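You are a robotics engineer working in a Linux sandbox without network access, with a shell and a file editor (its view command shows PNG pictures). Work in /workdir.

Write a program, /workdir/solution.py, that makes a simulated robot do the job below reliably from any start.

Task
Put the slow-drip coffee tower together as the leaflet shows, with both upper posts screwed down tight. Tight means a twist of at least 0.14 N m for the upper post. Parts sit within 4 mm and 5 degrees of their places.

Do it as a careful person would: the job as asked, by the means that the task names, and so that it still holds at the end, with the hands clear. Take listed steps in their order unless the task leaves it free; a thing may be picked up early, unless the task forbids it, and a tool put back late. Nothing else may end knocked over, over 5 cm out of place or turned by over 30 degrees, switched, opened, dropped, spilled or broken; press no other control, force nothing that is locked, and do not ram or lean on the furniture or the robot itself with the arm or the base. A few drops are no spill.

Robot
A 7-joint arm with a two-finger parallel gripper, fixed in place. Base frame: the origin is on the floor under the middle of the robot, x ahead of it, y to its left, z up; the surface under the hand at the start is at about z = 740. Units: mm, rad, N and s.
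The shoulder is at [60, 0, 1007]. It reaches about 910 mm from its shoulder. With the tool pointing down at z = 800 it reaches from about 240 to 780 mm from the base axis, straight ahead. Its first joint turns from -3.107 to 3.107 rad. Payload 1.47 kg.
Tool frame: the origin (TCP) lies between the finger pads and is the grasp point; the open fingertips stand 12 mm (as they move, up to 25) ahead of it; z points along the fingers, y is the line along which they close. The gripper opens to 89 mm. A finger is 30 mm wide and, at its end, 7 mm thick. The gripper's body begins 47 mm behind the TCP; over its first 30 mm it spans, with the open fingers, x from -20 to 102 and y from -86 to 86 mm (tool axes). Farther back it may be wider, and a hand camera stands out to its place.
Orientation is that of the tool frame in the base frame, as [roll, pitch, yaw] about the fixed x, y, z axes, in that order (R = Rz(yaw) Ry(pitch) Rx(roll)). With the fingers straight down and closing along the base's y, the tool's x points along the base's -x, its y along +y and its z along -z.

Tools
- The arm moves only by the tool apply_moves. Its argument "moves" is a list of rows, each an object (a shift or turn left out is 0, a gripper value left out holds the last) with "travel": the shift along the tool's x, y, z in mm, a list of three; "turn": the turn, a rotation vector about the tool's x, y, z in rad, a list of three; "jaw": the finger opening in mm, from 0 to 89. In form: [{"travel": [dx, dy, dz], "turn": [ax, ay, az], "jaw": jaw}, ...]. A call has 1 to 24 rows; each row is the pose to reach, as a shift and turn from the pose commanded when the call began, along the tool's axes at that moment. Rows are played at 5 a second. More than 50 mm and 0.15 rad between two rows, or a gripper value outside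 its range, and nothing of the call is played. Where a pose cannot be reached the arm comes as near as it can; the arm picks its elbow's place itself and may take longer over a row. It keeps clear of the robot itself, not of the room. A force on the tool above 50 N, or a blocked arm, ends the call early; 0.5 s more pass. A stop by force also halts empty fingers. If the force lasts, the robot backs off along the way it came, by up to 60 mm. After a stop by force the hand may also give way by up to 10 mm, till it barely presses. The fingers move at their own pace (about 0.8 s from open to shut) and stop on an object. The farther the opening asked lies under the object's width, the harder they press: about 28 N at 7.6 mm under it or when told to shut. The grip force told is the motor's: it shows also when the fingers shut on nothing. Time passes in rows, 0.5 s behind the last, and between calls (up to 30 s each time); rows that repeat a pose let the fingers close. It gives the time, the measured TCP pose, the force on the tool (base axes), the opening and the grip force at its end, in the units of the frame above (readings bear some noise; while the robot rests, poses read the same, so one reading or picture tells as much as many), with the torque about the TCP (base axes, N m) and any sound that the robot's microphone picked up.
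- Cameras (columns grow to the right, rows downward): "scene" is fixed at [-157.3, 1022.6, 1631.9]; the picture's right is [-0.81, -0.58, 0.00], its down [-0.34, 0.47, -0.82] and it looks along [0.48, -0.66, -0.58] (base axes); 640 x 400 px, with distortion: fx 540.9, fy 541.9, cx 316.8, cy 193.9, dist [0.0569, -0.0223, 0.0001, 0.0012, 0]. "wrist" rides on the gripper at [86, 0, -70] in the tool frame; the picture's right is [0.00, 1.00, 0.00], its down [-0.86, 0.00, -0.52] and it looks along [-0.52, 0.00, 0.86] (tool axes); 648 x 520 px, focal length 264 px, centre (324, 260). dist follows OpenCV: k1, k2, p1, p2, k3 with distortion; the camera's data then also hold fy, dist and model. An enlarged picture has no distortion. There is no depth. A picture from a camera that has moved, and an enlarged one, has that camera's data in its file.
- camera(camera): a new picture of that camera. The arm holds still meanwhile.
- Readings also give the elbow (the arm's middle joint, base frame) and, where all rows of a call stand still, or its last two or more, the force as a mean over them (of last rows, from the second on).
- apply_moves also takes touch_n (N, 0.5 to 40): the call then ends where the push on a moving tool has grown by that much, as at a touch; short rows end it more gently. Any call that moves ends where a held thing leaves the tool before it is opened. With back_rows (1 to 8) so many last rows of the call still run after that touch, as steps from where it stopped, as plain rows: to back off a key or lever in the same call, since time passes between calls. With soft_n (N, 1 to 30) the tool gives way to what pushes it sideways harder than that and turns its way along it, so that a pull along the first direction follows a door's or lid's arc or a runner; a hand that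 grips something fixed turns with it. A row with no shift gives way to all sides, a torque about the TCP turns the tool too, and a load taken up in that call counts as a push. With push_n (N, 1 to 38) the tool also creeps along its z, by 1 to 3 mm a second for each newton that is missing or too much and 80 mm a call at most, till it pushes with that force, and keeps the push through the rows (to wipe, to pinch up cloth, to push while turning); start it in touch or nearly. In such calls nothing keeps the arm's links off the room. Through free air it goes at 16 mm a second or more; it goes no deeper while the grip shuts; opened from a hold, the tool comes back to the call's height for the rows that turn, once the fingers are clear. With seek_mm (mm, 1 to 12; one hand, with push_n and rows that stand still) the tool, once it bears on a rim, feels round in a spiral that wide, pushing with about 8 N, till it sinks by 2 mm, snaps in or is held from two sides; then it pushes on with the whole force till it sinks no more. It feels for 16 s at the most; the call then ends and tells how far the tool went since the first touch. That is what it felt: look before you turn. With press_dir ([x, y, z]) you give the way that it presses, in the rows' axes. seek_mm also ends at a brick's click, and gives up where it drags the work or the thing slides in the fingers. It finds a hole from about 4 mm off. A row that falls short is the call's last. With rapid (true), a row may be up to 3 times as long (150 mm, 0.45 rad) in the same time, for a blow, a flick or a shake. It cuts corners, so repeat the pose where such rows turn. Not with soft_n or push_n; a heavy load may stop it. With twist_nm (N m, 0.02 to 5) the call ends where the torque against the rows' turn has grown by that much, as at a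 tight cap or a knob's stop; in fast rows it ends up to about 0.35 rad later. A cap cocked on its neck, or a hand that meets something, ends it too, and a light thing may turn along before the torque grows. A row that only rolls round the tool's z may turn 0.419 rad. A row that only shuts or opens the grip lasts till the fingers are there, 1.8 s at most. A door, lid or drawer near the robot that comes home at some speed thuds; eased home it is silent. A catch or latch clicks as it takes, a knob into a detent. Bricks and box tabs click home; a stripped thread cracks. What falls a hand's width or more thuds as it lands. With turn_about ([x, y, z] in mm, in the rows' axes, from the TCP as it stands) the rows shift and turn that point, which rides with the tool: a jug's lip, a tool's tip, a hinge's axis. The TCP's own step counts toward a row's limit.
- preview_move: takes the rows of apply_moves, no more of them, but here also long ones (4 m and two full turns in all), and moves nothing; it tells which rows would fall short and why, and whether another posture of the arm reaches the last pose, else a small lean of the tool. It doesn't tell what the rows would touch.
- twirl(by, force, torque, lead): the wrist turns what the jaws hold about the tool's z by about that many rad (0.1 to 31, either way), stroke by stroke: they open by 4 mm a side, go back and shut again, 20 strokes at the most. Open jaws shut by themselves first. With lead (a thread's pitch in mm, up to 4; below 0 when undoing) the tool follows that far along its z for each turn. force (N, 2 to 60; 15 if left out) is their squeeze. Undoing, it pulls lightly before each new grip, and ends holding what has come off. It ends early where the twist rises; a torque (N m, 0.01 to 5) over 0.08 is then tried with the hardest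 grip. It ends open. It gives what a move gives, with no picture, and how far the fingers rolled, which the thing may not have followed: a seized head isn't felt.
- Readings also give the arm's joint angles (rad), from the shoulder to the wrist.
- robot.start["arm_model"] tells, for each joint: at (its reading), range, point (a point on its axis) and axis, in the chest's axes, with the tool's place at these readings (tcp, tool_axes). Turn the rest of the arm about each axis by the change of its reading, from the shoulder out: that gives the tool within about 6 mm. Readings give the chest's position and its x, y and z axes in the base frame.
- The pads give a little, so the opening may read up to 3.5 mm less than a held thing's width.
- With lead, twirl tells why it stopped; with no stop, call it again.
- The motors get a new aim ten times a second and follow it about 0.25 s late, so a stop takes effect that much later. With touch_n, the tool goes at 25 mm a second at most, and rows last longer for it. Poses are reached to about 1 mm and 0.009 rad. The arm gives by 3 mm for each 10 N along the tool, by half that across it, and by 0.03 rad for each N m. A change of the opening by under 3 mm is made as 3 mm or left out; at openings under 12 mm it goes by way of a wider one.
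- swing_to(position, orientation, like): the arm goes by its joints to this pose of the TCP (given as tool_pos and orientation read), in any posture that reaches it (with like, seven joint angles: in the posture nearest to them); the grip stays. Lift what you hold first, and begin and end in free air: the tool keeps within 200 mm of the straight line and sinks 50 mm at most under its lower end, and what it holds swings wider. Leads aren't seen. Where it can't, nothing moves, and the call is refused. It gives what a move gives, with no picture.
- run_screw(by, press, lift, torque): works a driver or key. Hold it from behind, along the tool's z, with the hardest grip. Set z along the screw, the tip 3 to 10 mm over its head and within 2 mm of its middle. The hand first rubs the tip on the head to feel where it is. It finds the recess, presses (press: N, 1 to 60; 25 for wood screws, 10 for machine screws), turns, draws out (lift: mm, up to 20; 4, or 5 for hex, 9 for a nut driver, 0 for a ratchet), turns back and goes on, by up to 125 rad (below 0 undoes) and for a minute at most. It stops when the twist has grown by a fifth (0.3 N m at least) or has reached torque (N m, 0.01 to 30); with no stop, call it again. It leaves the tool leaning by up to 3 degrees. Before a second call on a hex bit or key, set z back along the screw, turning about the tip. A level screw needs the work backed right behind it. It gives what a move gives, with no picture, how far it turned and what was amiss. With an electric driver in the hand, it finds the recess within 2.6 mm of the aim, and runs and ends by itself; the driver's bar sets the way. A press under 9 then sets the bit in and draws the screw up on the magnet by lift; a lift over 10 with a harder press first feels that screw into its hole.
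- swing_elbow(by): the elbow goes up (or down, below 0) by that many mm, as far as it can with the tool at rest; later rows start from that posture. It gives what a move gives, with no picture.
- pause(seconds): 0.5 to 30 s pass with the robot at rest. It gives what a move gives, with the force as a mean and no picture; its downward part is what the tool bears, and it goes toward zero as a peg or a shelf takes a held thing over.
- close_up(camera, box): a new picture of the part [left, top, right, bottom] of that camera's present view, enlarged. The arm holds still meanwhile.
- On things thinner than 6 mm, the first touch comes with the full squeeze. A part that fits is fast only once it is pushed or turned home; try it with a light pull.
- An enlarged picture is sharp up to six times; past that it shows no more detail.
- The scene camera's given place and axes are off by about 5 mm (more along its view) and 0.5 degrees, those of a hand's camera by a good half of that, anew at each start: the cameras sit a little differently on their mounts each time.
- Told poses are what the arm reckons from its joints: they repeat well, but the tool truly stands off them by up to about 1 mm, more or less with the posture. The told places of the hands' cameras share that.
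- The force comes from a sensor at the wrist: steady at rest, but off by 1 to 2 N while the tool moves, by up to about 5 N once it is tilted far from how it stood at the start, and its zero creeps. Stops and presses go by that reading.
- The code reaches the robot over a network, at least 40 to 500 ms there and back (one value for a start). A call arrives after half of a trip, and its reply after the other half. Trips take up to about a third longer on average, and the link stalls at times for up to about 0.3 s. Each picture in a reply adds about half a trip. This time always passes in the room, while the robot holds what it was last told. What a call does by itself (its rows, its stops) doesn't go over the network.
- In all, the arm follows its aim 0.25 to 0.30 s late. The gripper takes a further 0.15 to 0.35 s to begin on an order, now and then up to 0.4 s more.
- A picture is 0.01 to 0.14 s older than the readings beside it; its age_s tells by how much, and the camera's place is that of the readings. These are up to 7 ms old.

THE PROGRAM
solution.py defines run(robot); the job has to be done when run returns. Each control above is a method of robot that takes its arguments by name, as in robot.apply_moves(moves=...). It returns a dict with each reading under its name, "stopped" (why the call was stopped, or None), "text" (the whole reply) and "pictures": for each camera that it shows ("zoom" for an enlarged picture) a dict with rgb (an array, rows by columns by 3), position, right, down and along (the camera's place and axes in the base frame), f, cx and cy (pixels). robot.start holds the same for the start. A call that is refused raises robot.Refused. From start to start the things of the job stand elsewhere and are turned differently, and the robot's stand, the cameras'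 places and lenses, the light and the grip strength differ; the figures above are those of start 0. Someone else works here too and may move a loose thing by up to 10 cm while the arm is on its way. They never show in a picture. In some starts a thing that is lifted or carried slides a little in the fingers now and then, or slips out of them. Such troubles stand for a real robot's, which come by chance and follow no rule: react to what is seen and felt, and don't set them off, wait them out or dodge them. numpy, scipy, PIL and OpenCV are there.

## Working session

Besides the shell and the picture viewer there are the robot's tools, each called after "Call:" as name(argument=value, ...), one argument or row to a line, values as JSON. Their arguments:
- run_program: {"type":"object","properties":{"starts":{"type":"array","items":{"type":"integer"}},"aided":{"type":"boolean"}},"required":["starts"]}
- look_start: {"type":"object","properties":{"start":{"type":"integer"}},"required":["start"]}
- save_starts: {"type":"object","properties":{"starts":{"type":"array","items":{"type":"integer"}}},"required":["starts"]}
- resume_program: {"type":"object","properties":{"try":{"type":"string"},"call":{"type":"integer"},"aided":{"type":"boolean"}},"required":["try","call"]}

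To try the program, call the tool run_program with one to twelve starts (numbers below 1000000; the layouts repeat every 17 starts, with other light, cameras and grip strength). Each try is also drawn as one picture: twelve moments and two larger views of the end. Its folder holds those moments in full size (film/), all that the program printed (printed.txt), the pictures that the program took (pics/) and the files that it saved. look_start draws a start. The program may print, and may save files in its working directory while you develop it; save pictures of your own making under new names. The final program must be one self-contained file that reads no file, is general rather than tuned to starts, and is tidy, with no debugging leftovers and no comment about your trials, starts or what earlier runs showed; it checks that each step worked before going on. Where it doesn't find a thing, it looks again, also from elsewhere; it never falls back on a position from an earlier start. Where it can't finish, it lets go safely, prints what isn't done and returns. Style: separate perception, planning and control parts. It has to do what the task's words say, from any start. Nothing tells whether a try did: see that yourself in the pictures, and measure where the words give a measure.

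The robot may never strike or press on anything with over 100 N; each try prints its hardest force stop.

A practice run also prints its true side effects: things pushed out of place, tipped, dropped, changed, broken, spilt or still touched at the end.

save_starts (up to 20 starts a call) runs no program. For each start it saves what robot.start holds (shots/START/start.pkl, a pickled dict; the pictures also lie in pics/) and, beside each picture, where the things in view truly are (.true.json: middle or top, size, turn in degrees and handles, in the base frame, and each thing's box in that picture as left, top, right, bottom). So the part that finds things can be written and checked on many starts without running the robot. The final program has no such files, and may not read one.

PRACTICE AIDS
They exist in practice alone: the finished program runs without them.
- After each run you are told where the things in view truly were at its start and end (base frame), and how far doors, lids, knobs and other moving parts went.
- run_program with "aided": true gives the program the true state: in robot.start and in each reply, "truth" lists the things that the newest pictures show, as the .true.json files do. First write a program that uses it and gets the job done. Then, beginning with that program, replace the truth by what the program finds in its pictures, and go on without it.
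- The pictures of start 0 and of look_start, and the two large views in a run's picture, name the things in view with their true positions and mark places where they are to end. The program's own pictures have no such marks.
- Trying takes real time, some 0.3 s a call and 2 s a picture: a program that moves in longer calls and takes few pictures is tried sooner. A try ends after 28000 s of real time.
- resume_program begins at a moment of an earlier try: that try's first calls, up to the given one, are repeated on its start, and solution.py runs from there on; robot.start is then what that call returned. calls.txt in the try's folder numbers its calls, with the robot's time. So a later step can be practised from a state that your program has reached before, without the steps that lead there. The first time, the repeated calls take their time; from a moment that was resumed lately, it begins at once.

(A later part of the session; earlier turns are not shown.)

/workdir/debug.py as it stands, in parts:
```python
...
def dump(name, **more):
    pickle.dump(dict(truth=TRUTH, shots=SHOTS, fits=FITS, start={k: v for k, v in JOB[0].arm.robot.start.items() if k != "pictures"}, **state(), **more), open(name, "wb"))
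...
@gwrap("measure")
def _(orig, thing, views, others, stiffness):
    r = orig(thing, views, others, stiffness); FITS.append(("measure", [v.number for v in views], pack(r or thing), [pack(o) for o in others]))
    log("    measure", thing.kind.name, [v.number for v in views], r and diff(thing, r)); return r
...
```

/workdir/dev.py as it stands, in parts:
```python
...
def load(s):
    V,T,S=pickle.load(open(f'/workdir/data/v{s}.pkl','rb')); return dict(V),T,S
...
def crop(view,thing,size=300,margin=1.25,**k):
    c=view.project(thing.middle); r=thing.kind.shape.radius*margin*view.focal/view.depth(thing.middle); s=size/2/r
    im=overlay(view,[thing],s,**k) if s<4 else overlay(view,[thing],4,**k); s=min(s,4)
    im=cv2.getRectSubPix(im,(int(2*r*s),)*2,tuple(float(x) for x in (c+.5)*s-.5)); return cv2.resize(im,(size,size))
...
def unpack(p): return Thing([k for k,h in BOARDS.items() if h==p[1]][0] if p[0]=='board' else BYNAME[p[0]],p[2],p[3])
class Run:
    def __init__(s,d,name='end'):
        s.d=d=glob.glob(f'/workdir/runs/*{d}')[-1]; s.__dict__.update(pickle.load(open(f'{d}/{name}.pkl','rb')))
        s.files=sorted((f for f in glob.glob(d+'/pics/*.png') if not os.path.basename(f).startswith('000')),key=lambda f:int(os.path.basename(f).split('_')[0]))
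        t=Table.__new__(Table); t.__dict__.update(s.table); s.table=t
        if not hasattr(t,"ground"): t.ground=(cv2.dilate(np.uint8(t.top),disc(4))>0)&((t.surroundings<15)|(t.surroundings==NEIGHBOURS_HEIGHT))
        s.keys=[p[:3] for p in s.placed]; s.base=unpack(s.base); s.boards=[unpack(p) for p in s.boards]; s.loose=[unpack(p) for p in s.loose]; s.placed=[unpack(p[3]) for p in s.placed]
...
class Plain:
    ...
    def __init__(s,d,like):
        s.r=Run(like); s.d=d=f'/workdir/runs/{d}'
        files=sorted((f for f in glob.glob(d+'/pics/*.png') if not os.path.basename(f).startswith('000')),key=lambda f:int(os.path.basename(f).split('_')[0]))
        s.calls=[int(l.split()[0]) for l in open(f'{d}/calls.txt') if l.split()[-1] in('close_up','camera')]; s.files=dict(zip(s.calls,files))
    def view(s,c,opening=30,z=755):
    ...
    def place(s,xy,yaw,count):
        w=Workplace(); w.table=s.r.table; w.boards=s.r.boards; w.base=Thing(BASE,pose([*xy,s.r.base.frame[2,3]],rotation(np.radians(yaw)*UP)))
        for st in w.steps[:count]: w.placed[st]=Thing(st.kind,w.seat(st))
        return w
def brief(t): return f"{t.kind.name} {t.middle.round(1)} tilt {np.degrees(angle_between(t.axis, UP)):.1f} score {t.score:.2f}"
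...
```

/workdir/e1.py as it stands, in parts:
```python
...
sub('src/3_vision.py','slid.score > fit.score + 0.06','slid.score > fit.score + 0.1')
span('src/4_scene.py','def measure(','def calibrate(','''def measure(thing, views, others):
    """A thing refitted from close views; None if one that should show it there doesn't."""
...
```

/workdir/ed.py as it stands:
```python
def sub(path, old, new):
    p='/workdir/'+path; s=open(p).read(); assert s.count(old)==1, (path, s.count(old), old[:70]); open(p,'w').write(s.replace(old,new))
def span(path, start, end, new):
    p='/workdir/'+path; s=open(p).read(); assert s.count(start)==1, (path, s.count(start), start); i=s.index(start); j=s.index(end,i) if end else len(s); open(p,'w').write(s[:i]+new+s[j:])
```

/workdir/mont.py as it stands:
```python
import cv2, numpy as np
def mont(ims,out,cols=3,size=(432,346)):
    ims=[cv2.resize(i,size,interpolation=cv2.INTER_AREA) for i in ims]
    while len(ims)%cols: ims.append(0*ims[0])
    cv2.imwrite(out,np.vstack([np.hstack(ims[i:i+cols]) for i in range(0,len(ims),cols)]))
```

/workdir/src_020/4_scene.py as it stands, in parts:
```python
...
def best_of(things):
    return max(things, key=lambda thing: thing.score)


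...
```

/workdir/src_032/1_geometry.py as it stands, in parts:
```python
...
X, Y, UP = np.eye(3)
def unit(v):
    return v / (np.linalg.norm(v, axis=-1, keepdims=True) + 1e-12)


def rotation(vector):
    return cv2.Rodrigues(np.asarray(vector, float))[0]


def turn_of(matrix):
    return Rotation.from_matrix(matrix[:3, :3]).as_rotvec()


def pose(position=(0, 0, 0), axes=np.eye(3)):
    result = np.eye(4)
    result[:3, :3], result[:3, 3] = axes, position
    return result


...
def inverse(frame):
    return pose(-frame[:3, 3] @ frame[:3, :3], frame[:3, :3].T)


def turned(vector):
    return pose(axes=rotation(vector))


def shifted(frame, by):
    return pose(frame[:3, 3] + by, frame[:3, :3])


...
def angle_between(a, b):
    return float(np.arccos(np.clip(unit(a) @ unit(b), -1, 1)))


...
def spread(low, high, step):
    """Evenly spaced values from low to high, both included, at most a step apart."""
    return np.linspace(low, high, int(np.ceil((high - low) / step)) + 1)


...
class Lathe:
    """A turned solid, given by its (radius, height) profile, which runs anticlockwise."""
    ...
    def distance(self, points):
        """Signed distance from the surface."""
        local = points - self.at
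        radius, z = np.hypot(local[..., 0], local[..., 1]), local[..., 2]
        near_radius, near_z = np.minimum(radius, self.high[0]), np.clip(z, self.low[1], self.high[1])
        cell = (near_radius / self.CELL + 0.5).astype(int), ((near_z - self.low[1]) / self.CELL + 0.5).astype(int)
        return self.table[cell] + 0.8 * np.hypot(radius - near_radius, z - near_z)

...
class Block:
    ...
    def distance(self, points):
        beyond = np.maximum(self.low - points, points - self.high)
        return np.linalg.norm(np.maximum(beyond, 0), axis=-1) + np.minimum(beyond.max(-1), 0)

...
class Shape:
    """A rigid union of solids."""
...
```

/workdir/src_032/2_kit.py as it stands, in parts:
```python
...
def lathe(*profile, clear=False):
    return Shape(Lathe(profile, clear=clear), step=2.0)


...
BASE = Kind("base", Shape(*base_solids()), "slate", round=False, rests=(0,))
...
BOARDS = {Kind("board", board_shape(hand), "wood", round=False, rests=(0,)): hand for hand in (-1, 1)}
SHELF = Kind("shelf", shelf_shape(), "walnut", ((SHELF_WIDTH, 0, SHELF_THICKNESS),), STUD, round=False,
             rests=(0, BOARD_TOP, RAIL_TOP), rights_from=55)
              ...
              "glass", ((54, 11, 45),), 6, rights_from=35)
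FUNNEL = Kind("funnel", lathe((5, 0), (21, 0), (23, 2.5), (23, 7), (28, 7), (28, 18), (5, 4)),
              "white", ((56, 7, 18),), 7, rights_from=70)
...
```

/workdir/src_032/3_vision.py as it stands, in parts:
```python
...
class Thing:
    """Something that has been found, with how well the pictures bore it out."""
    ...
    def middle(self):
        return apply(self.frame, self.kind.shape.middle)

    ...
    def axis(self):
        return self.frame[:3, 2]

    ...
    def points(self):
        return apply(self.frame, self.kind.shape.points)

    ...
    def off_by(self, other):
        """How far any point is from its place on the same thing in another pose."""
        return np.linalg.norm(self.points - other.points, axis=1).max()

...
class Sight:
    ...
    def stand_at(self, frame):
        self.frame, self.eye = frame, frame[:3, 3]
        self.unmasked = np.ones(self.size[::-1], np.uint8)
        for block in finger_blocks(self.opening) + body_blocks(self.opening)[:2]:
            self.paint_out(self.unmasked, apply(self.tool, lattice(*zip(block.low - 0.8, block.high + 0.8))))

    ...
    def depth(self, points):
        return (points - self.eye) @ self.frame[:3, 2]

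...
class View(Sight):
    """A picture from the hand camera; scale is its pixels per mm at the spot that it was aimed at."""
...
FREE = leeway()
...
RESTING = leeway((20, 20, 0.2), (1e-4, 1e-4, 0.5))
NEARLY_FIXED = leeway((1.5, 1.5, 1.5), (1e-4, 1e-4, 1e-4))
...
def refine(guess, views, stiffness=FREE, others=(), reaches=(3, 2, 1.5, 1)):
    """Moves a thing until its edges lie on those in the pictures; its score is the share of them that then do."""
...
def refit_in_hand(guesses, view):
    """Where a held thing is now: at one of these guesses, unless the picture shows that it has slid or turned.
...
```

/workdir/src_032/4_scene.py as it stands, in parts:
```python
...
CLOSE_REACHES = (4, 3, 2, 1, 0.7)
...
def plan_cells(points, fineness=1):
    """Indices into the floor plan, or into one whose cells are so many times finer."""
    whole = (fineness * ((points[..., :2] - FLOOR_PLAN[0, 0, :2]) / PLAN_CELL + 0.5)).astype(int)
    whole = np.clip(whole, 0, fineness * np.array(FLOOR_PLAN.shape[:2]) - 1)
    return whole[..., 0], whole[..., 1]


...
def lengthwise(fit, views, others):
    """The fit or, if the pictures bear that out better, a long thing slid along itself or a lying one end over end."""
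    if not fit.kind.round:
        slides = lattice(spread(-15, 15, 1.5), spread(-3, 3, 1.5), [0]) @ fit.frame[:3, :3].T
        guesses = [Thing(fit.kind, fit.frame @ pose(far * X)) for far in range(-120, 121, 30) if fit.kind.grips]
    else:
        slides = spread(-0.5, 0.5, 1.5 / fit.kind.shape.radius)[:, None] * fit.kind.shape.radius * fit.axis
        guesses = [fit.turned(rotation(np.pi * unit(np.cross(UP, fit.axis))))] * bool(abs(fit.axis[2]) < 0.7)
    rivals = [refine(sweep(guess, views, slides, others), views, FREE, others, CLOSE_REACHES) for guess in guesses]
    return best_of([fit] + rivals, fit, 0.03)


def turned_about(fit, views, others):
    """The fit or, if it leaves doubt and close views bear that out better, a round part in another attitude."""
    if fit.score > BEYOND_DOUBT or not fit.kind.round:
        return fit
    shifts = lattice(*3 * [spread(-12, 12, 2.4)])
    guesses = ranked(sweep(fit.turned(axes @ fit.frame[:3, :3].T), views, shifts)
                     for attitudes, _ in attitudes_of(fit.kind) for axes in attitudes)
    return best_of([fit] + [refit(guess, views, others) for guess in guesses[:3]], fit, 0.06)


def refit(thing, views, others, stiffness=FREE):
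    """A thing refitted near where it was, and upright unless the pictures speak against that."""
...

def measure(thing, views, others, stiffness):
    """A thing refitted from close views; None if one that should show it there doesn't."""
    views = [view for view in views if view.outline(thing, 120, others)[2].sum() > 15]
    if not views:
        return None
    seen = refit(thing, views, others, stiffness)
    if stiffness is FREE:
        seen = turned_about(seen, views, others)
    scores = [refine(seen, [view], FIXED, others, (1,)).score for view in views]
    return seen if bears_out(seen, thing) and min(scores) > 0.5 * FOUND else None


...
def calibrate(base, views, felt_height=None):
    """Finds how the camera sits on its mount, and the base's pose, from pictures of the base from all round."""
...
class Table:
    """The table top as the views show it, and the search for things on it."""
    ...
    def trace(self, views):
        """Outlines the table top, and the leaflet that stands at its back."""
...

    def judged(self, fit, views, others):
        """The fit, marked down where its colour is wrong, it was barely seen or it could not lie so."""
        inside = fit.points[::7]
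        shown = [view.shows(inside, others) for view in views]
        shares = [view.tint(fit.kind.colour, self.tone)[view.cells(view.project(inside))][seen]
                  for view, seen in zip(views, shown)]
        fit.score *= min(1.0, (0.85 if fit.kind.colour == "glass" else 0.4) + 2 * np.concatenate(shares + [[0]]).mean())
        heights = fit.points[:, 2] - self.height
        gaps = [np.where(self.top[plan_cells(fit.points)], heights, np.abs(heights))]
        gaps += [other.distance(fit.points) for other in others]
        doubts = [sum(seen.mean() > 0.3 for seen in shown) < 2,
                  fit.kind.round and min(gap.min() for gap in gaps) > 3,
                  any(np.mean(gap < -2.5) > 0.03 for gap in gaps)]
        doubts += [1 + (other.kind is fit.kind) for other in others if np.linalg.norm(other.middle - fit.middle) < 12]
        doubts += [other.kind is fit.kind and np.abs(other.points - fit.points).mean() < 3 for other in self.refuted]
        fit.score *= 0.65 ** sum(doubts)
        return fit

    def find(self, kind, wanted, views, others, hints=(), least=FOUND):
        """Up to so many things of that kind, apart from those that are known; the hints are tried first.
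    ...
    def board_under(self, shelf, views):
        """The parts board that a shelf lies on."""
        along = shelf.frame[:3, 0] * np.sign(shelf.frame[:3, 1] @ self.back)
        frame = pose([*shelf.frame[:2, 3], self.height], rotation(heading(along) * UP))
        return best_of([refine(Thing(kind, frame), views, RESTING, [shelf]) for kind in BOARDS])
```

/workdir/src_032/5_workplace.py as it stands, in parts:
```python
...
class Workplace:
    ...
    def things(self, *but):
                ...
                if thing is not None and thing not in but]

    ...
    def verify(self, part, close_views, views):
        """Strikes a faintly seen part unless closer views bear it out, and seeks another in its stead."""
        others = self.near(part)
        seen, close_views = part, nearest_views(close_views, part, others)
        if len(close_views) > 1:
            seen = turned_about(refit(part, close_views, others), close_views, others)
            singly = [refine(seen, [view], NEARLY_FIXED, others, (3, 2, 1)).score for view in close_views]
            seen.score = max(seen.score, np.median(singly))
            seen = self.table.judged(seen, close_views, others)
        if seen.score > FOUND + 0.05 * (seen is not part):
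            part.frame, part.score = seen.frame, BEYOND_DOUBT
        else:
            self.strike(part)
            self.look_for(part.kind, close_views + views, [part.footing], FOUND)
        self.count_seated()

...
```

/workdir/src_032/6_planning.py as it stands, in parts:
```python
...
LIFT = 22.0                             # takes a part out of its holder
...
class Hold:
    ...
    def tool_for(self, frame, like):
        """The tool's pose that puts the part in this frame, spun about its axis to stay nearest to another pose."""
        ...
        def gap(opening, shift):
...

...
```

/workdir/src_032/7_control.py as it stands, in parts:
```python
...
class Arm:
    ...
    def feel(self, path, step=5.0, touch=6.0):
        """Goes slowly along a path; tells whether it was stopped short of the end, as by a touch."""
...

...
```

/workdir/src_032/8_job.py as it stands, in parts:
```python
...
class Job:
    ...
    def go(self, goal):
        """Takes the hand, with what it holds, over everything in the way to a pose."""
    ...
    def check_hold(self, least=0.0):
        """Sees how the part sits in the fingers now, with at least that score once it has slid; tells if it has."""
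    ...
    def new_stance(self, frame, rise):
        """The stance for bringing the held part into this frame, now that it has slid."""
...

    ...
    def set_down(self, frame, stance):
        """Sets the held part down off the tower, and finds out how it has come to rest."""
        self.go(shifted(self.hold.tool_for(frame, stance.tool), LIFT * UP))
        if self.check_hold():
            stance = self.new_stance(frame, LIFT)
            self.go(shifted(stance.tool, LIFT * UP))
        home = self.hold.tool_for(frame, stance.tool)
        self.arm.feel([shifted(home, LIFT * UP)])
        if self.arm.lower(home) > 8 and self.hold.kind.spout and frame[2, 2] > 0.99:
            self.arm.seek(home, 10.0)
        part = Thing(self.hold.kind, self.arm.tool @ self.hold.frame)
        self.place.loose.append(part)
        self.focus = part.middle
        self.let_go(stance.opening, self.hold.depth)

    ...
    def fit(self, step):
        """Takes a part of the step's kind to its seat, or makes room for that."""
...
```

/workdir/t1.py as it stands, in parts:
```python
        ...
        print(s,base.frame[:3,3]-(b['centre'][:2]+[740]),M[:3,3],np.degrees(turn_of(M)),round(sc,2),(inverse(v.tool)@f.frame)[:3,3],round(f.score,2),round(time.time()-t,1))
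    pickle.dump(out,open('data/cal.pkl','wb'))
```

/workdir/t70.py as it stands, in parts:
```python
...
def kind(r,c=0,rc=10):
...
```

View /workdir/tmp/m.png

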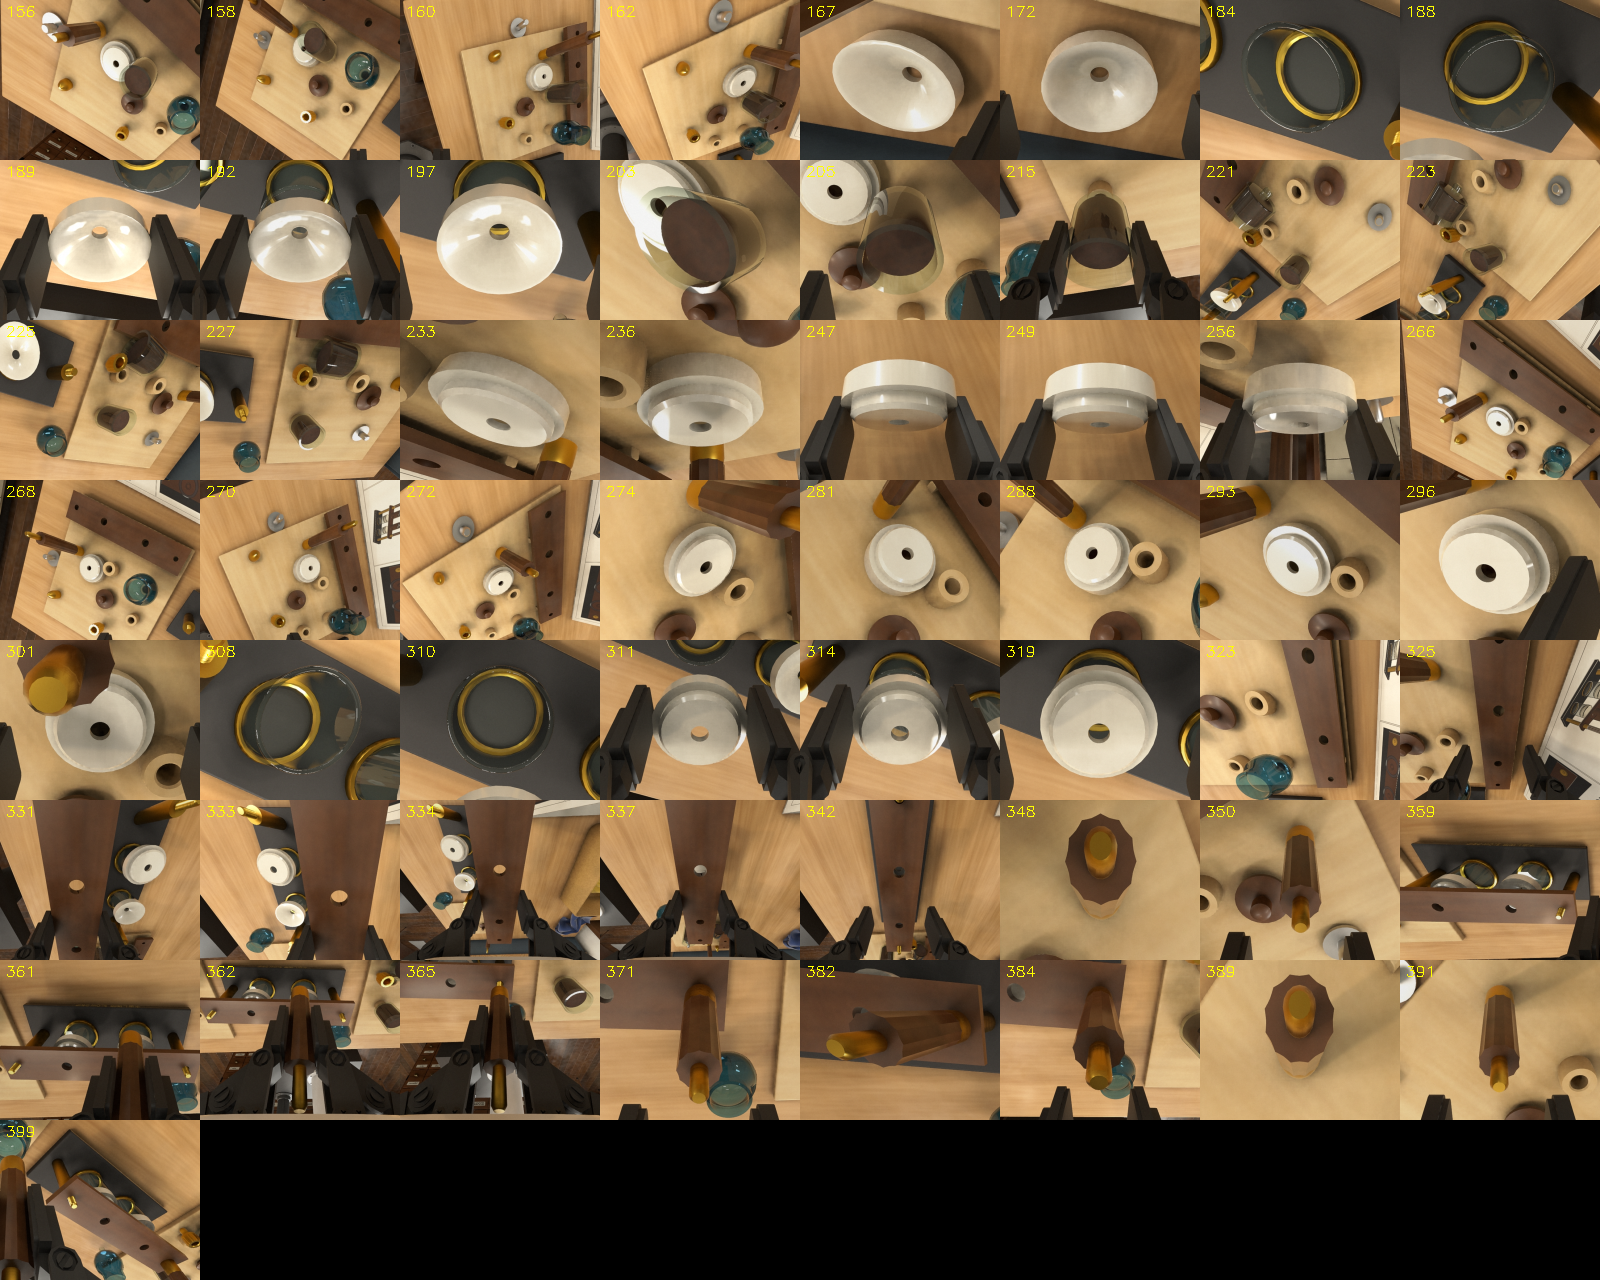

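```bash
cd /workdir; cat >> dev.py <<'E'
class Clean:
    """views of a run without hooks, by call number; calibrates itself from the first pictures"""
    def __init__(s,d,height=740.0):
        s.d=d=f'/workdir/runs/{d}'
        files=sorted((f for f in glob.glob(d+'/pics/*.png') if not os.path.basename(f).startswith('000')),key=lambda f:int(os.path.basename(f).split('_')[0]))
        s.calls=[int(l.split()[0]) for l in open(f'{d}/calls.txt') if l.split()[-1] in('close_up','camera')]; s.files=dict(zip(s.calls,files)); s.correction=np.eye(4)
        wide=[s.view(c,88.7) for c in s.calls[:5]]; close=[s.view(c,88.7,780) for c in s.calls[5:12]]; s.table=T=Table(wide)
        if os.path.exists(d+'/cal.pkl'): f,s.correction,bs=pickle.load(open(d+'/cal.pkl','rb')); s.base=Thing(BASE,f); s.boards=[unpack(b) for b in bs]; [v.stand_at(v.told@s.correction) for v in wide]; T.height=height; T.trace(wide); return
        b=calibrate(T.find(BASE,1,wide,[])[0],close+wide)[0]; s.base,s.correction=calibrate(b,close+wide,height); T.height=height; T.trace(wide)
        s.boards=[T.board_under(sh,wide) for sh in T.find(SHELF,2,wide,[s.base])]
        pickle.dump((s.base.frame,s.correction,[('board',BOARDS[b.kind],b.frame,b.score) for b in s.boards]),open(d+'/cal.pkl','wb'))
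    def view(s,c,opening=30,z=755):
        p=json.load(open(s.files[c][:-3]+'json')); p['rgb']=cv2.imread(s.files[c])[...,::-1]; h,w=p['rgb'].shape[:2]
        ray=np.array(p['along'])+np.array(p['right'])*(w/2-p['cx'])/p['f']+np.array(p['down'])*(h/2-p['cy'])/p['f']
        aim=np.array(p['position'])+ray*(z-p['position'][2])/ray[2]
        v=View(p,MOUNT,s.correction,opening,aim); v.rgb=p['rgb']; v.number=c; return v
E
cat > tmp/t.py <<'E'
from dev import *
r=Clean('032_start283'); print(r.correction[:3,3], brief(r.base)); T=r.table; O=[r.base]+r.boards
V=[r.view(c,68) for c in (266,268,270,272)]; C=[r.view(c,68) for c in (274,281,288,293)]; M=[r.view(c,68) for c in (296,301)]
f=T.find(FUNNEL,1,V,O)[0]; print('found',brief(f))
g=refit(f,C,O); print('refit close',brief(g)); h=turned_about(g,C,O); print('turned',brief(h), brief(T.judged(h,C,O)))
g2=refit(g,M,O); print('refit pick',brief(g2)); h2=turned_about(g2,M,O); print('turned',brief(h2), 'wrong:',brief(refit(h,M,O)))
cv2.imwrite('tmp/m.png',np.vstack([np.hstack([crop(v,t,330) for v in (C[0],C[1],M[0],M[1])]) for t in (g,h)]))
E
PYTHONPATH=.:$PYTHONPATH python3 tmp/t.py; sed -n '/^class Lathe/,/^class Block/p' src/1_geometry.py
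```

```text
[ 0.25 -0.35  9.4 ] base [469.7 111.1 793.3] tilt 0.0 score 0.00
found funnel [468.3 439.8 759.7] tilt 180.0 score 0.64
refit close funnel [468.2 440.  759.6] tilt 179.3 score 0.63
turned funnel [468.2 440.  759.6] tilt 179.3 score 0.63 funnel [468.2 440.  759.6] tilt 179.3 score 0.63
refit pick funnel [468.3 439.8 759.2] tilt 179.7 score 0.71
turned funnel [468.3 439.8 759.2] tilt 179.7 score 0.71 wrong: funnel [468.3 439.8 759.2] tilt 179.7 score 0.71
class Lathe:
    """A turned solid, given by its (radius, height) profile, which runs anticlockwise."""

    CELL, MARGIN, CREASE = 0.25, 12.0, np.radians(35)

    def __init__(self, profile, at=(0, 0, 0), clear=False):
        self.profile, self.at, self.clear = np.array(profile, float), np.array(at, float), clear
        self.ahead = np.roll(self.profile, -1, 0)
        self.normals = unit(self.ahead - self.profile)[:, ::-1] * [1, -1]
        self.low = np.array([0, self.profile[:, 1].min() - self.MARGIN])
        self.high = self.profile.max(0) + self.MARGIN
        cells = lattice(*(np.arange(a, b + self.CELL, self.CELL) for a, b in zip(self.low, self.high)))
        distance, inside = np.full(len(cells), np.inf), np.zeros(len(cells), bool)
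        for a, b in zip(self.profile, self.ahead):
            if a[0] or b[0]:
                t = np.clip((cells - a) @ (b - a) / ((b - a) @ (b - a)), 0, 1)
                distance = np.minimum(distance, np.linalg.norm(cells - a - t[:, None] * (b - a), axis=1))
                if a[1] != b[1]:
                    t = (cells[:, 1] + 1e-6 - a[1]) / (b[1] - a[1])
                    inside ^= (t >= 0) & (t < 1) & (cells[:, 0] < a[0] + t * (b[0] - a[0]))
        self.table = np.where(inside, -distance, distance).reshape(len(np.unique(cells[:, 0])), -1)

    def distance(self, points):
        """Signed distance from the surface."""
        local = points - self.at
        radius, z = np.hypot(local[..., 0], local[..., 1]), local[..., 2]
        near_radius, near_z = np.minimum(radius, self.high[0]), np.clip(z, self.low[1], self.high[1])
        cell = (near_radius / self.CELL + 0.5).astype(int), ((near_z - self.low[1]) / self.CELL + 0.5).astype(int)
        return self.table[cell] + 0.8 * np.hypot(radius - near_radius, z - near_z)

    def surface(self, step):
        rings = [a + t * (b - a) for a, b in zip(self.profile, self.ahead) if a[0] or b[0]
                 for t in spread(0, 1, step / np.linalg.norm(b - a))[:-1]]
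        return np.vstack([circle(radius, z, step)[0] for radius, z in rings]) + self.at

    def edges(self, eye, step):
        """Contours and creases as seen from the eye: points, tangents, and whether each is a contour."""
        eye = eye - self.at
        found = []
        for (radius, z), (next_radius, next_z), before, after in zip(
                self.profile, self.ahead, np.roll(self.normals, 1, 0), self.normals):
            if radius == 0:
                continue
            points, outward, tangents = circle(radius, z, step)
            sight = np.c_[outward @ eye - radius, np.full(len(points), eye[2] - z)]
            contour = (sight @ before) * (sight @ after) < 0
            keep = contour | (before @ after < np.cos(self.CREASE))
            found.append((points[keep], tangents[keep], contour[keep]))
            if abs(after[0]) < 1e-6:
                continue
            cosine = (radius - after[1] * (eye[2] - z) / after[0]) / (np.hypot(*eye[:2]) + 1e-9)
            for side in (-1, 1) if abs(cosine) < 1 else ():
                out = level(heading(eye) + side * np.arccos(cosine))
                start, run = radius * out + z * UP, (next_radius - radius) * out + (next_z - z) * UP
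                count = int(np.ceil(np.linalg.norm(np.cross(run, unit(eye - start))) / step))
                t = (np.arange(count)[:, None] + 0.5) / max(count, 1)
                found.append((start + t * run, np.tile(unit(run), (count, 1)), np.ones(count, bool)))
        points, tangents, contour = map(np.concatenate, zip(*found))
        return points + self.at, tangents, contour


class Block:
```

View /workdir/tmp/m.png

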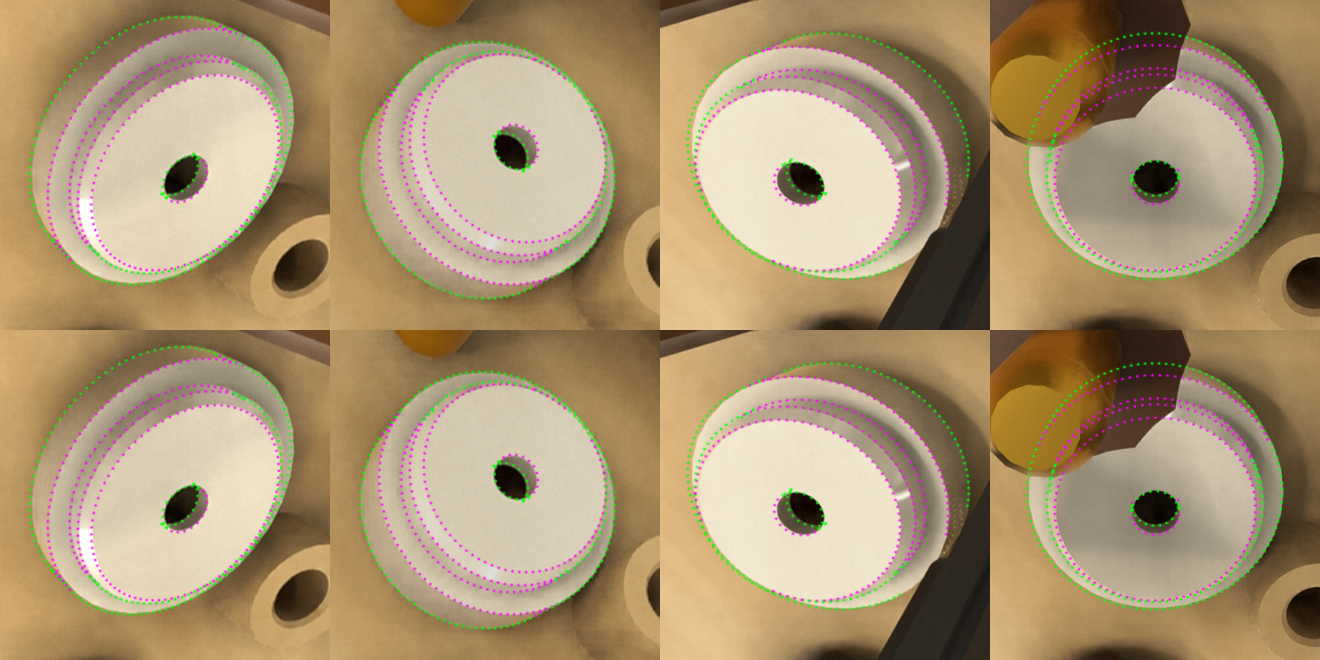

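```bash
cd /workdir; cat > tmp/t.py <<'E'
from dev import *
r=Clean('032_start283'); T=r.table; O=[r.base]+r.boards
V=[r.view(c,68) for c in (266,268,270,272)]; C=[r.view(c,68) for c in (274,281,288,293)]; M=[r.view(c,68) for c in (296,301)]
f=T.find(FUNNEL,1,V,O)[0]; u=Thing(FUNNEL,pose([*f.middle[:2],743]))
for vs in (V,C,M):
    a=refit(u,vs,O); print('up',brief(a),'| ta',brief(turned_about(a,vs,O)),'| true',brief(refit(f,vs,O)),'judged up',round(T.judged(a,vs,O).score,2))
P=[r.view(c,68) for c in (233,236)]; f0=T.find(FUNNEL,1,[r.view(c,0) for c in (156,158,160,162)],O)[0]; f0=refit(f0,P,O); print(brief(f0))
tool=P[1].tool; loc=inverse(tool)@f0.frame
v=r.view(247,55.6); best=None
for back in np.arange(20,70,2.0):
    g=Thing(FUNNEL,v.tool@shifted(loc,-back*UP)); v.aim=g.middle; v.scale=v.focal/v.depth(v.aim); a=refine(g,[v],NEARLY_FIXED)
    if best is None or a.score>best[0]: best=(a.score,back,a)
print(best[:2]); fr=inverse(v.tool)@best[2].frame; ims=[]
for c in (247,249,256):
    v=r.view(c,55.6); held=Thing(FUNNEL,v.tool@fr); v.aim=held.middle; v.scale=v.focal/v.depth(v.aim); R=v.tool[:3,:3]
    t=refit_in_hand([held],v); print(c,brief(held),f"{((t.middle - held.middle) @ R).round(1)} {np.degrees(turn_of(t.frame @ inverse(held.frame)) @ R).round(1)} {t.score:.2f}"); ims.append(crop(v,t,330))
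for c,z in ((197,790),(319,790)):
    v=r.view(c,68,800); xy=[468,67] if c==197 else [471.5,157]
    a=refine(Thing(FUNNEL,pose([*xy,z])),[v],RESTING,(),CLOSE_REACHES); b=Thing(FUNNEL,pose([*xy,797])).turned(rotation(np.pi*X)); b=refine(b,[v],RESTING,(),CLOSE_REACHES); print(c,brief(a),brief(b))
ims.append(crop(v,a,330)); cv2.imwrite('tmp/m.png',np.hstack(ims))
E
PYTHONPATH=.:$PYTHONPATH python3 tmp/t.py
```

```text
up funnel [468.4 439.7 752.5] tilt 0.0 score 0.72 | ta funnel [468.4 439.7 752.5] tilt 0.0 score 0.72 | true funnel [468.4 439.8 759.7] tilt 179.9 score 0.64 judged up 0.47
up funnel [468.3 439.9 752.3] tilt 0.0 score 0.70 | ta funnel [468.3 439.9 752.3] tilt 0.0 score 0.70 | true funnel [468.2 440.  759.6] tilt 179.3 score 0.63 judged up 0.46
up funnel [468.3 439.8 752.1] tilt 0.0 score 0.75 | ta funnel [468.3 439.8 752.1] tilt 0.0 score 0.75 | true funnel [468.3 439.8 759.2] tilt 179.7 score 0.71 judged up 0.48
funnel [469.2 441.3 759.2] tilt 179.7 score 0.68
(0.7465767288468357, np.float64(46.0))
247 funnel [ 683.8 -132.8  792.8] tilt 89.5 score 0.00 [-0. -0. -0.] [-0.  -0.2  0. ] 0.75
249 funnel [ 683.8 -133.   793.1] tilt 89.5 score 0.00 [-0. -0. -0.] [-0.  -0.2  0. ] 0.75
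256 funnel [468.9 440.7 781.1] tilt 179.3 score 0.00 [-0. -0. -0.] [-0.  -0.2  0. ] 0.72
197 funnel [468.3  66.4 799. ] tilt 0.0 score 0.86 funnel [468.3  66.4 806. ] tilt 180.0 score 0.49
319 funnel [471.9 155.9 799. ] tilt 0.0 score 0.74 funnel [471.8 155.9 806. ] tilt 180.0 score 0.74
```

View /workdir/tmp/m.png

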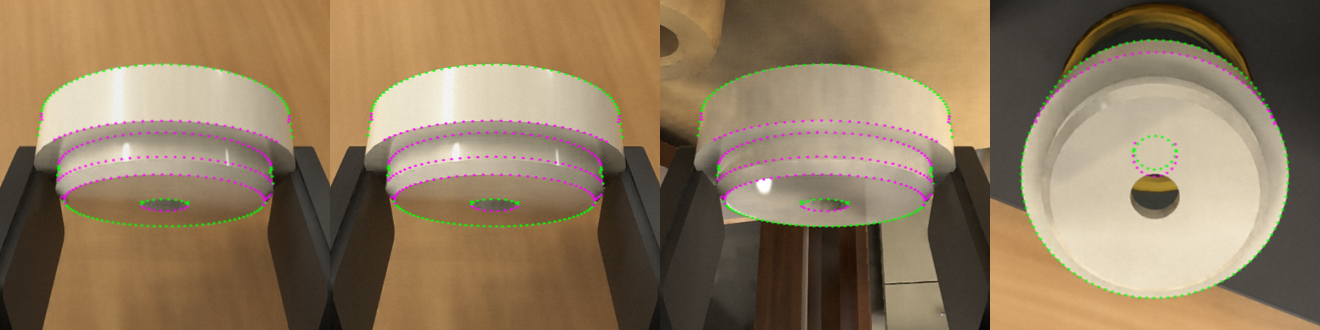

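```bash
cd /workdir; sed -n '/^class Shape/,$p' src/1_geometry.py; sed -n 1,58p src/2_kit.py | grep -n -A6 "^def lathe\|^def spouted"; grep -n -A3 "^def apart" src/1_geometry.py
```

```text
class Shape:
    """A rigid union of solids."""

    def __init__(self, *solids, step=3.0):
        self.solids = solids
        self.pieces = [solid.surface(step) for solid in solids]
        self.points = np.vstack(self.pieces)
        self.middle = (self.points.min(0) + self.points.max(0)) / 2
        self.radius = np.linalg.norm(self.points - self.middle, axis=1).max()

    def distance(self, points):
        return np.min([solid.distance(points) for solid in self.solids], 0)

    def hides(self, points, eye, glass_too=False):
        """Which points have one of the solids between them and the eye."""
        rays = unit(eye - points)
        nearest = np.maximum(((self.middle - points) * rays).sum(1) - self.radius, 0)
        steps = np.r_[0.8, 1.6, np.arange(2.8, min(2 * self.radius, 130), 2.5)]
        samples = points[:, None] + (nearest[:, None] + steps)[..., None] * rays[:, None]
        hidden = np.zeros(len(points), bool)
        for solid in self.solids:
            if glass_too or not solid.clear:
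                hidden |= solid.distance(samples).min(1) < -0.25
        return hidden

    def edges(self, eye, step):
        """The edges that show from the eye: points, tangents, and how plainly each should show."""
        points, tangents, contour = map(np.concatenate, zip(*(s.edges(eye, step) for s in self.solids)))
        weights = np.where(contour, 1.0, 0.5) * ~self.hides(points, eye)
        if any(solid.clear for solid in self.solids):
            weights *= np.where(self.hides(points, eye, glass_too=True), 0.4, 1.0)
        keep = weights > 0
        return points[keep], tangents[keep], weights[keep]
32:def lathe(*profile, clear=False):
33-    return Shape(Lathe(profile, clear=clear), step=2.0)
34-
35-
36:def spouted(name, shape, colour, grips, spout):
37-    return Kind(name, shape, colour, grips, spout, spout=True, rests=(0, BOARD_TOP, HOLDER_TOP - spout))
38-
39-
40-def post_profile(radius, foot, shoulder):
41-    top = shoulder + STUD
42-    return [(0, foot), (radius, foot), (radius, shoulder), (4, shoulder), (4, top - 2.5), (2.7, top), (0, top)]
68:def apart(first, second):
69-    """How far two poses of the hand are apart, at their worst within a finger's length."""
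70-    step = inverse(first) @ second
71-    return np.linalg.norm(step[:3, 3]) + 60 * np.linalg.norm(turn_of(step))
```

```bash
cd /workdir; cat > tmp/e.py <<'E'
from ed import *
G,K,W,J,S='src/1_geometry.py','src/2_kit.py','src/5_workplace.py','src/8_job.py','src/4_scene.py'
sub(G,'''    """A rigid union of solids."""

    def __init__(self, *solids, step=3.0):
        self.solids = solids
''','''    """A rigid union of solids; edges within the telltale radius count for more, as they show which way up it is."""

    def __init__(self, *solids, step=3.0, telltale=0.0):
        self.solids, self.telltale = solids, telltale
''')
sub(G,'''        if any(solid.clear for solid in self.solids):''','''        weights[np.hypot(points[:, 0], points[:, 1]) < self.telltale] *= 3
        if any(solid.clear for solid in self.solids):''')
sub(K,'''def lathe(*profile, clear=False):
    return Shape(Lathe(profile, clear=clear), step=2.0)''','''def lathe(*profile, clear=False, telltale=0.0):
    return Shape(Lathe(profile, clear=clear), step=2.0, telltale=telltale)''')
sub(K,'''(28, 18), (5, 4)),''','''(28, 18), (5, 4), telltale=6.0),''')
sub(S,'''    """The fit or, if the pictures bear that out better, a long thing slid along itself or a lying one end over end."""''',
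'''    """The fit or, if the pictures bear that out better, a long thing slid along itself or a round one end over end."""''')
sub(S,'''        slides = spread(-0.5, 0.5, 1.5 / fit.kind.shape.radius)[:, None] * fit.kind.shape.radius * fit.axis
        guesses = [fit.turned(rotation(np.pi * unit(np.cross(UP, fit.axis))))] * bool(abs(fit.axis[2]) < 0.7)
''','''        shape = fit.kind.shape
        slides = spread(-shape.radius / 2, shape.radius / 2, 1.5)[:, None] * fit.axis
        guesses = [fit.turned(rotation(np.pi * fit.frame[:3, 0]))] * bool(abs(fit.axis[2]) < 0.7 or shape.telltale)
''')
sub(S,'''def turned_about(fit, views, others):''','''def turned_about(fit, views, others, table):''')
sub(S,'''    return best_of([fit] + [refit(guess, views, others) for guess in guesses[:3]], fit, 0.06)''',
'''    rivals = [refit(guess, views, others) for guess in guesses[:3]]
    return best_of([fit] + [rival for rival in rivals if not table.is_sunk(rival, others)], fit, 0.06)''')
sub(S,'''def measure(thing, views, others, stiffness):''','''def measure(thing, views, others, table, stiffness):''')
sub(S,'''        seen = turned_about(seen, views, others)''','''        seen = turned_about(seen, views, others, table)''')
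sub(S,'''    def judged(self, fit, views, others):''','''    def gaps(self, fit, others):
        """How far each point of a fit is from the table, and from each of the other things."""
        heights = fit.points[:, 2] - self.height
        return [np.where(self.top[plan_cells(fit.points)], heights, np.abs(heights)),
                *(other.distance(fit.points) for other in others)]

    def is_sunk(self, fit, others):
        return any(np.mean(gap < -2.5) > 0.03 for gap in self.gaps(fit, others))

    def judged(self, fit, views, others):''')
sub(S,'''        heights = fit.points[:, 2] - self.height
        gaps = [np.where(self.top[plan_cells(fit.points)], heights, np.abs(heights))]
        gaps += [other.distance(fit.points) for other in others]
        doubts = [sum(seen.mean() > 0.3 for seen in shown) < 2,
                  fit.kind.round and min(gap.min() for gap in gaps) > 3,
                  any(np.mean(gap < -2.5) > 0.03 for gap in gaps)]
''','''        doubts = [sum(seen.mean() > 0.3 for seen in shown) < 2, self.is_sunk(fit, others),
                  fit.kind.round and np.min(self.gaps(fit, others)) > 3]
''')
sub(W,'''close_views, others), close_views, others)
''','''close_views, others), close_views, others, self.table)
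''')
sub(J,'''measure(thing, views, others, stiffness)''','''measure(thing, views, others, self.place.table, stiffness)''')
span(J,'''        self.go(shifted(self.hold.tool_for(frame, stance.tool), LIFT * UP))''','''        self.arm.feel([shifted(home, LIFT * UP)])''','''        home = self.hold.tool_for(frame, stance.tool)
        self.go(shifted(home, LIFT * UP))
        if self.check_hold() and angle_between(self.hold.tool_for(frame, home)[:3, 2], home[:3, 2]) > 0.08:
            stance = self.new_stance(frame, LIFT)
            self.go(shifted(stance.tool, LIFT * UP))
        home = self.hold.tool_for(frame, stance.tool)
''')
E
PYTHONPATH=.:$PYTHONPATH python3 tmp/e.py; grep -n -A14 "def set_down" src/8_job.py | tail -9
sed -i 's/def _(orig, thing, views, others, stiffness):/def _(orig, thing, views, others, table, stiffness):/; s/r = orig(thing, views, others, stiffness)/r = orig(thing, views, others, table, stiffness)/' debug.py
PYTHONPATH=.:$PYTHONPATH python3 tmp/t.py | grep -v "^2[45]"
cat > tmp/t2.py <<'E'
from dev import *
from multiprocessing import Pool
def work(d):
    r=Run(d); out=[]
    for f in r.fits:
        if f[2][0]!='funnel': continue
        old=unpack(f[2]); V=[r.view(n) for n in f[1]]; O=[unpack(o) for o in f[3]]
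        if not old.score: continue
        a=refit_in_hand(O,V[0]) if f[0]=='hand' else measure(old,V,O,r.table,FREE)
        out.append((f[0]=='hand',old.score,a.score,a.off_by(old)))
    return out
ds=[os.path.basename(d) for d in sorted(glob.glob('runs/030_*'))]
cv2.setNumThreads(1)
with Pool(2) as p: res=np.array(sum(p.map(work,ds,1),[]))
for h in (0,1): x=res[res[:,0]==h]; print(len(x),x.min(0),x.mean(0),x.max(0))
E
PYTHONPATH=.:$PYTHONPATH python3 tmp/t2.py
```

```text
315-            self.go(shifted(stance.tool, LIFT * UP))
316-        home = self.hold.tool_for(frame, stance.tool)
317-        self.arm.feel([shifted(home, LIFT * UP)])
318-        if self.arm.lower(home) > 8 and self.hold.kind.spout and frame[2, 2] > 0.99:
319-            self.arm.seek(home, 10.0)
320-        part = Thing(self.hold.kind, self.arm.tool @ self.hold.frame)
321-        self.place.loose.append(part)
322-        self.focus = part.middle
323-        self.let_go(stance.opening, self.hold.depth)Traceback (most recent call last):
  File "/workdir/tmp/t.py", line 6, in <module>
    a=refit(u,vs,O); print('up',brief(a),'| ta',brief(turned_about(a,vs,O)),'| true',brief(refit(f,vs,O)),'judged up',round(T.judged(a,vs,O).score,2))
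                                                      ~~~~~~~~~~~~^^^^^^^^
TypeError: turned_about() missing 1 required positional argument: 'table'
multiprocessing.pool.RemoteTraceback: 
"""
Traceback (most recent call last):
  File "/workdir/tmp/t2.py", line 10, in work
    out.append((f[0]=='hand',old.score,a.score,a.off_by(old)))
                                       ^^^^^^^
AttributeError: 'NoneType' object has no attribute 'score'
"""

The above exception was the direct cause of the following exception:

Traceback (most recent call last):
  File "/workdir/tmp/t2.py", line 14, in <module>
    with Pool(2) as p: res=np.array(sum(p.map(work,ds,1),[]))
                                        ~~~~~^^^^^^^^^^^
AttributeError: 'NoneType' object has no attribute 'score'
```

```bash
cd /workdir && cat tmp/t.py && echo ------- && cat tmp/t2.py && ls runs | tail -30
```

```text
from dev import *
r=Clean('032_start283'); T=r.table; O=[r.base]+r.boards
V=[r.view(c,68) for c in (266,268,270,272)]; C=[r.view(c,68) for c in (274,281,288,293)]; M=[r.view(c,68) for c in (296,301)]
f=T.find(FUNNEL,1,V,O)[0]; u=Thing(FUNNEL,pose([*f.middle[:2],743]))
for vs in (V,C,M):
    a=refit(u,vs,O); print('up',brief(a),'| ta',brief(turned_about(a,vs,O)),'| true',brief(refit(f,vs,O)),'judged up',round(T.judged(a,vs,O).score,2))
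P=[r.view(c,68) for c in (233,236)]; f0=T.find(FUNNEL,1,[r.view(c,0) for c in (156,158,160,162)],O)[0]; f0=refit(f0,P,O); print(brief(f0))
tool=P[1].tool; loc=inverse(tool)@f0.frame
v=r.view(247,55.6); best=None
for back in np.arange(20,70,2.0):
    g=Thing(FUNNEL,v.tool@shifted(loc,-back*UP)); v.aim=g.middle; v.scale=v.focal/v.depth(v.aim); a=refine(g,[v],NEARLY_FIXED)
    if best is None or a.score>best[0]: best=(a.score,back,a)
print(best[:2]); fr=inverse(v.tool)@best[2].frame; ims=[]
for c in (247,249,256):
    v=r.view(c,55.6); held=Thing(FUNNEL,v.tool@fr); v.aim=held.middle; v.scale=v.focal/v.depth(v.aim); R=v.tool[:3,:3]
    t=refit_in_hand([held],v); print(c,brief(held),f"{((t.middle - held.middle) @ R).round(1)} {np.degrees(turn_of(t.frame @ inverse(held.frame)) @ R).round(1)} {t.score:.2f}"); ims.append(crop(v,t,330))
for c,z in ((197,790),(319,790)):
    v=r.view(c,68,800); xy=[468,67] if c==197 else [471.5,157]
    a=refine(Thing(FUNNEL,pose([*xy,z])),[v],RESTING,(),CLOSE_REACHES); b=Thing(FUNNEL,pose([*xy,797])).turned(rotation(np.pi*X)); b=refine(b,[v],RESTING,(),CLOSE_REACHES); print(c,brief(a),brief(b))
ims.append(crop(v,a,330)); cv2.imwrite('tmp/m.png',np.hstack(ims))
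-------
from dev import *
from multiprocessing import Pool
def work(d):
    r=Run(d); out=[]
    for f in r.fits:
        if f[2][0]!='funnel': continue
        old=unpack(f[2]); V=[r.view(n) for n in f[1]]; O=[unpack(o) for o in f[3]]
        if not old.score: continue
        a=refit_in_hand(O,V[0]) if f[0]=='hand' else measure(old,V,O,r.table,FREE)
        out.append((f[0]=='hand',old.score,a.score,a.off_by(old)))
    return out
ds=[os.path.basename(d) for d in sorted(glob.glob('runs/030_*'))]
cv2.setNumThreads(1)
with Pool(2) as p: res=np.array(sum(p.map(work,ds,1),[]))
for h in (0,1): x=res[res[:,0]==h]; print(len(x),x.min(0),x.mean(0),x.max(0))
030_start252
030_start253
030_start254
030_start255
030_start257
030_start258
031_start260
031_start261
031_start262
031_start263
031_start264
031_start265
031_start266
031_start267
031_start268
031_start269
031_start270
031_start271
032_start272
032_start273
032_start274
032_start275
032_start276
032_start277
032_start278
032_start279
032_start280
032_start281
032_start282
032_start283
```

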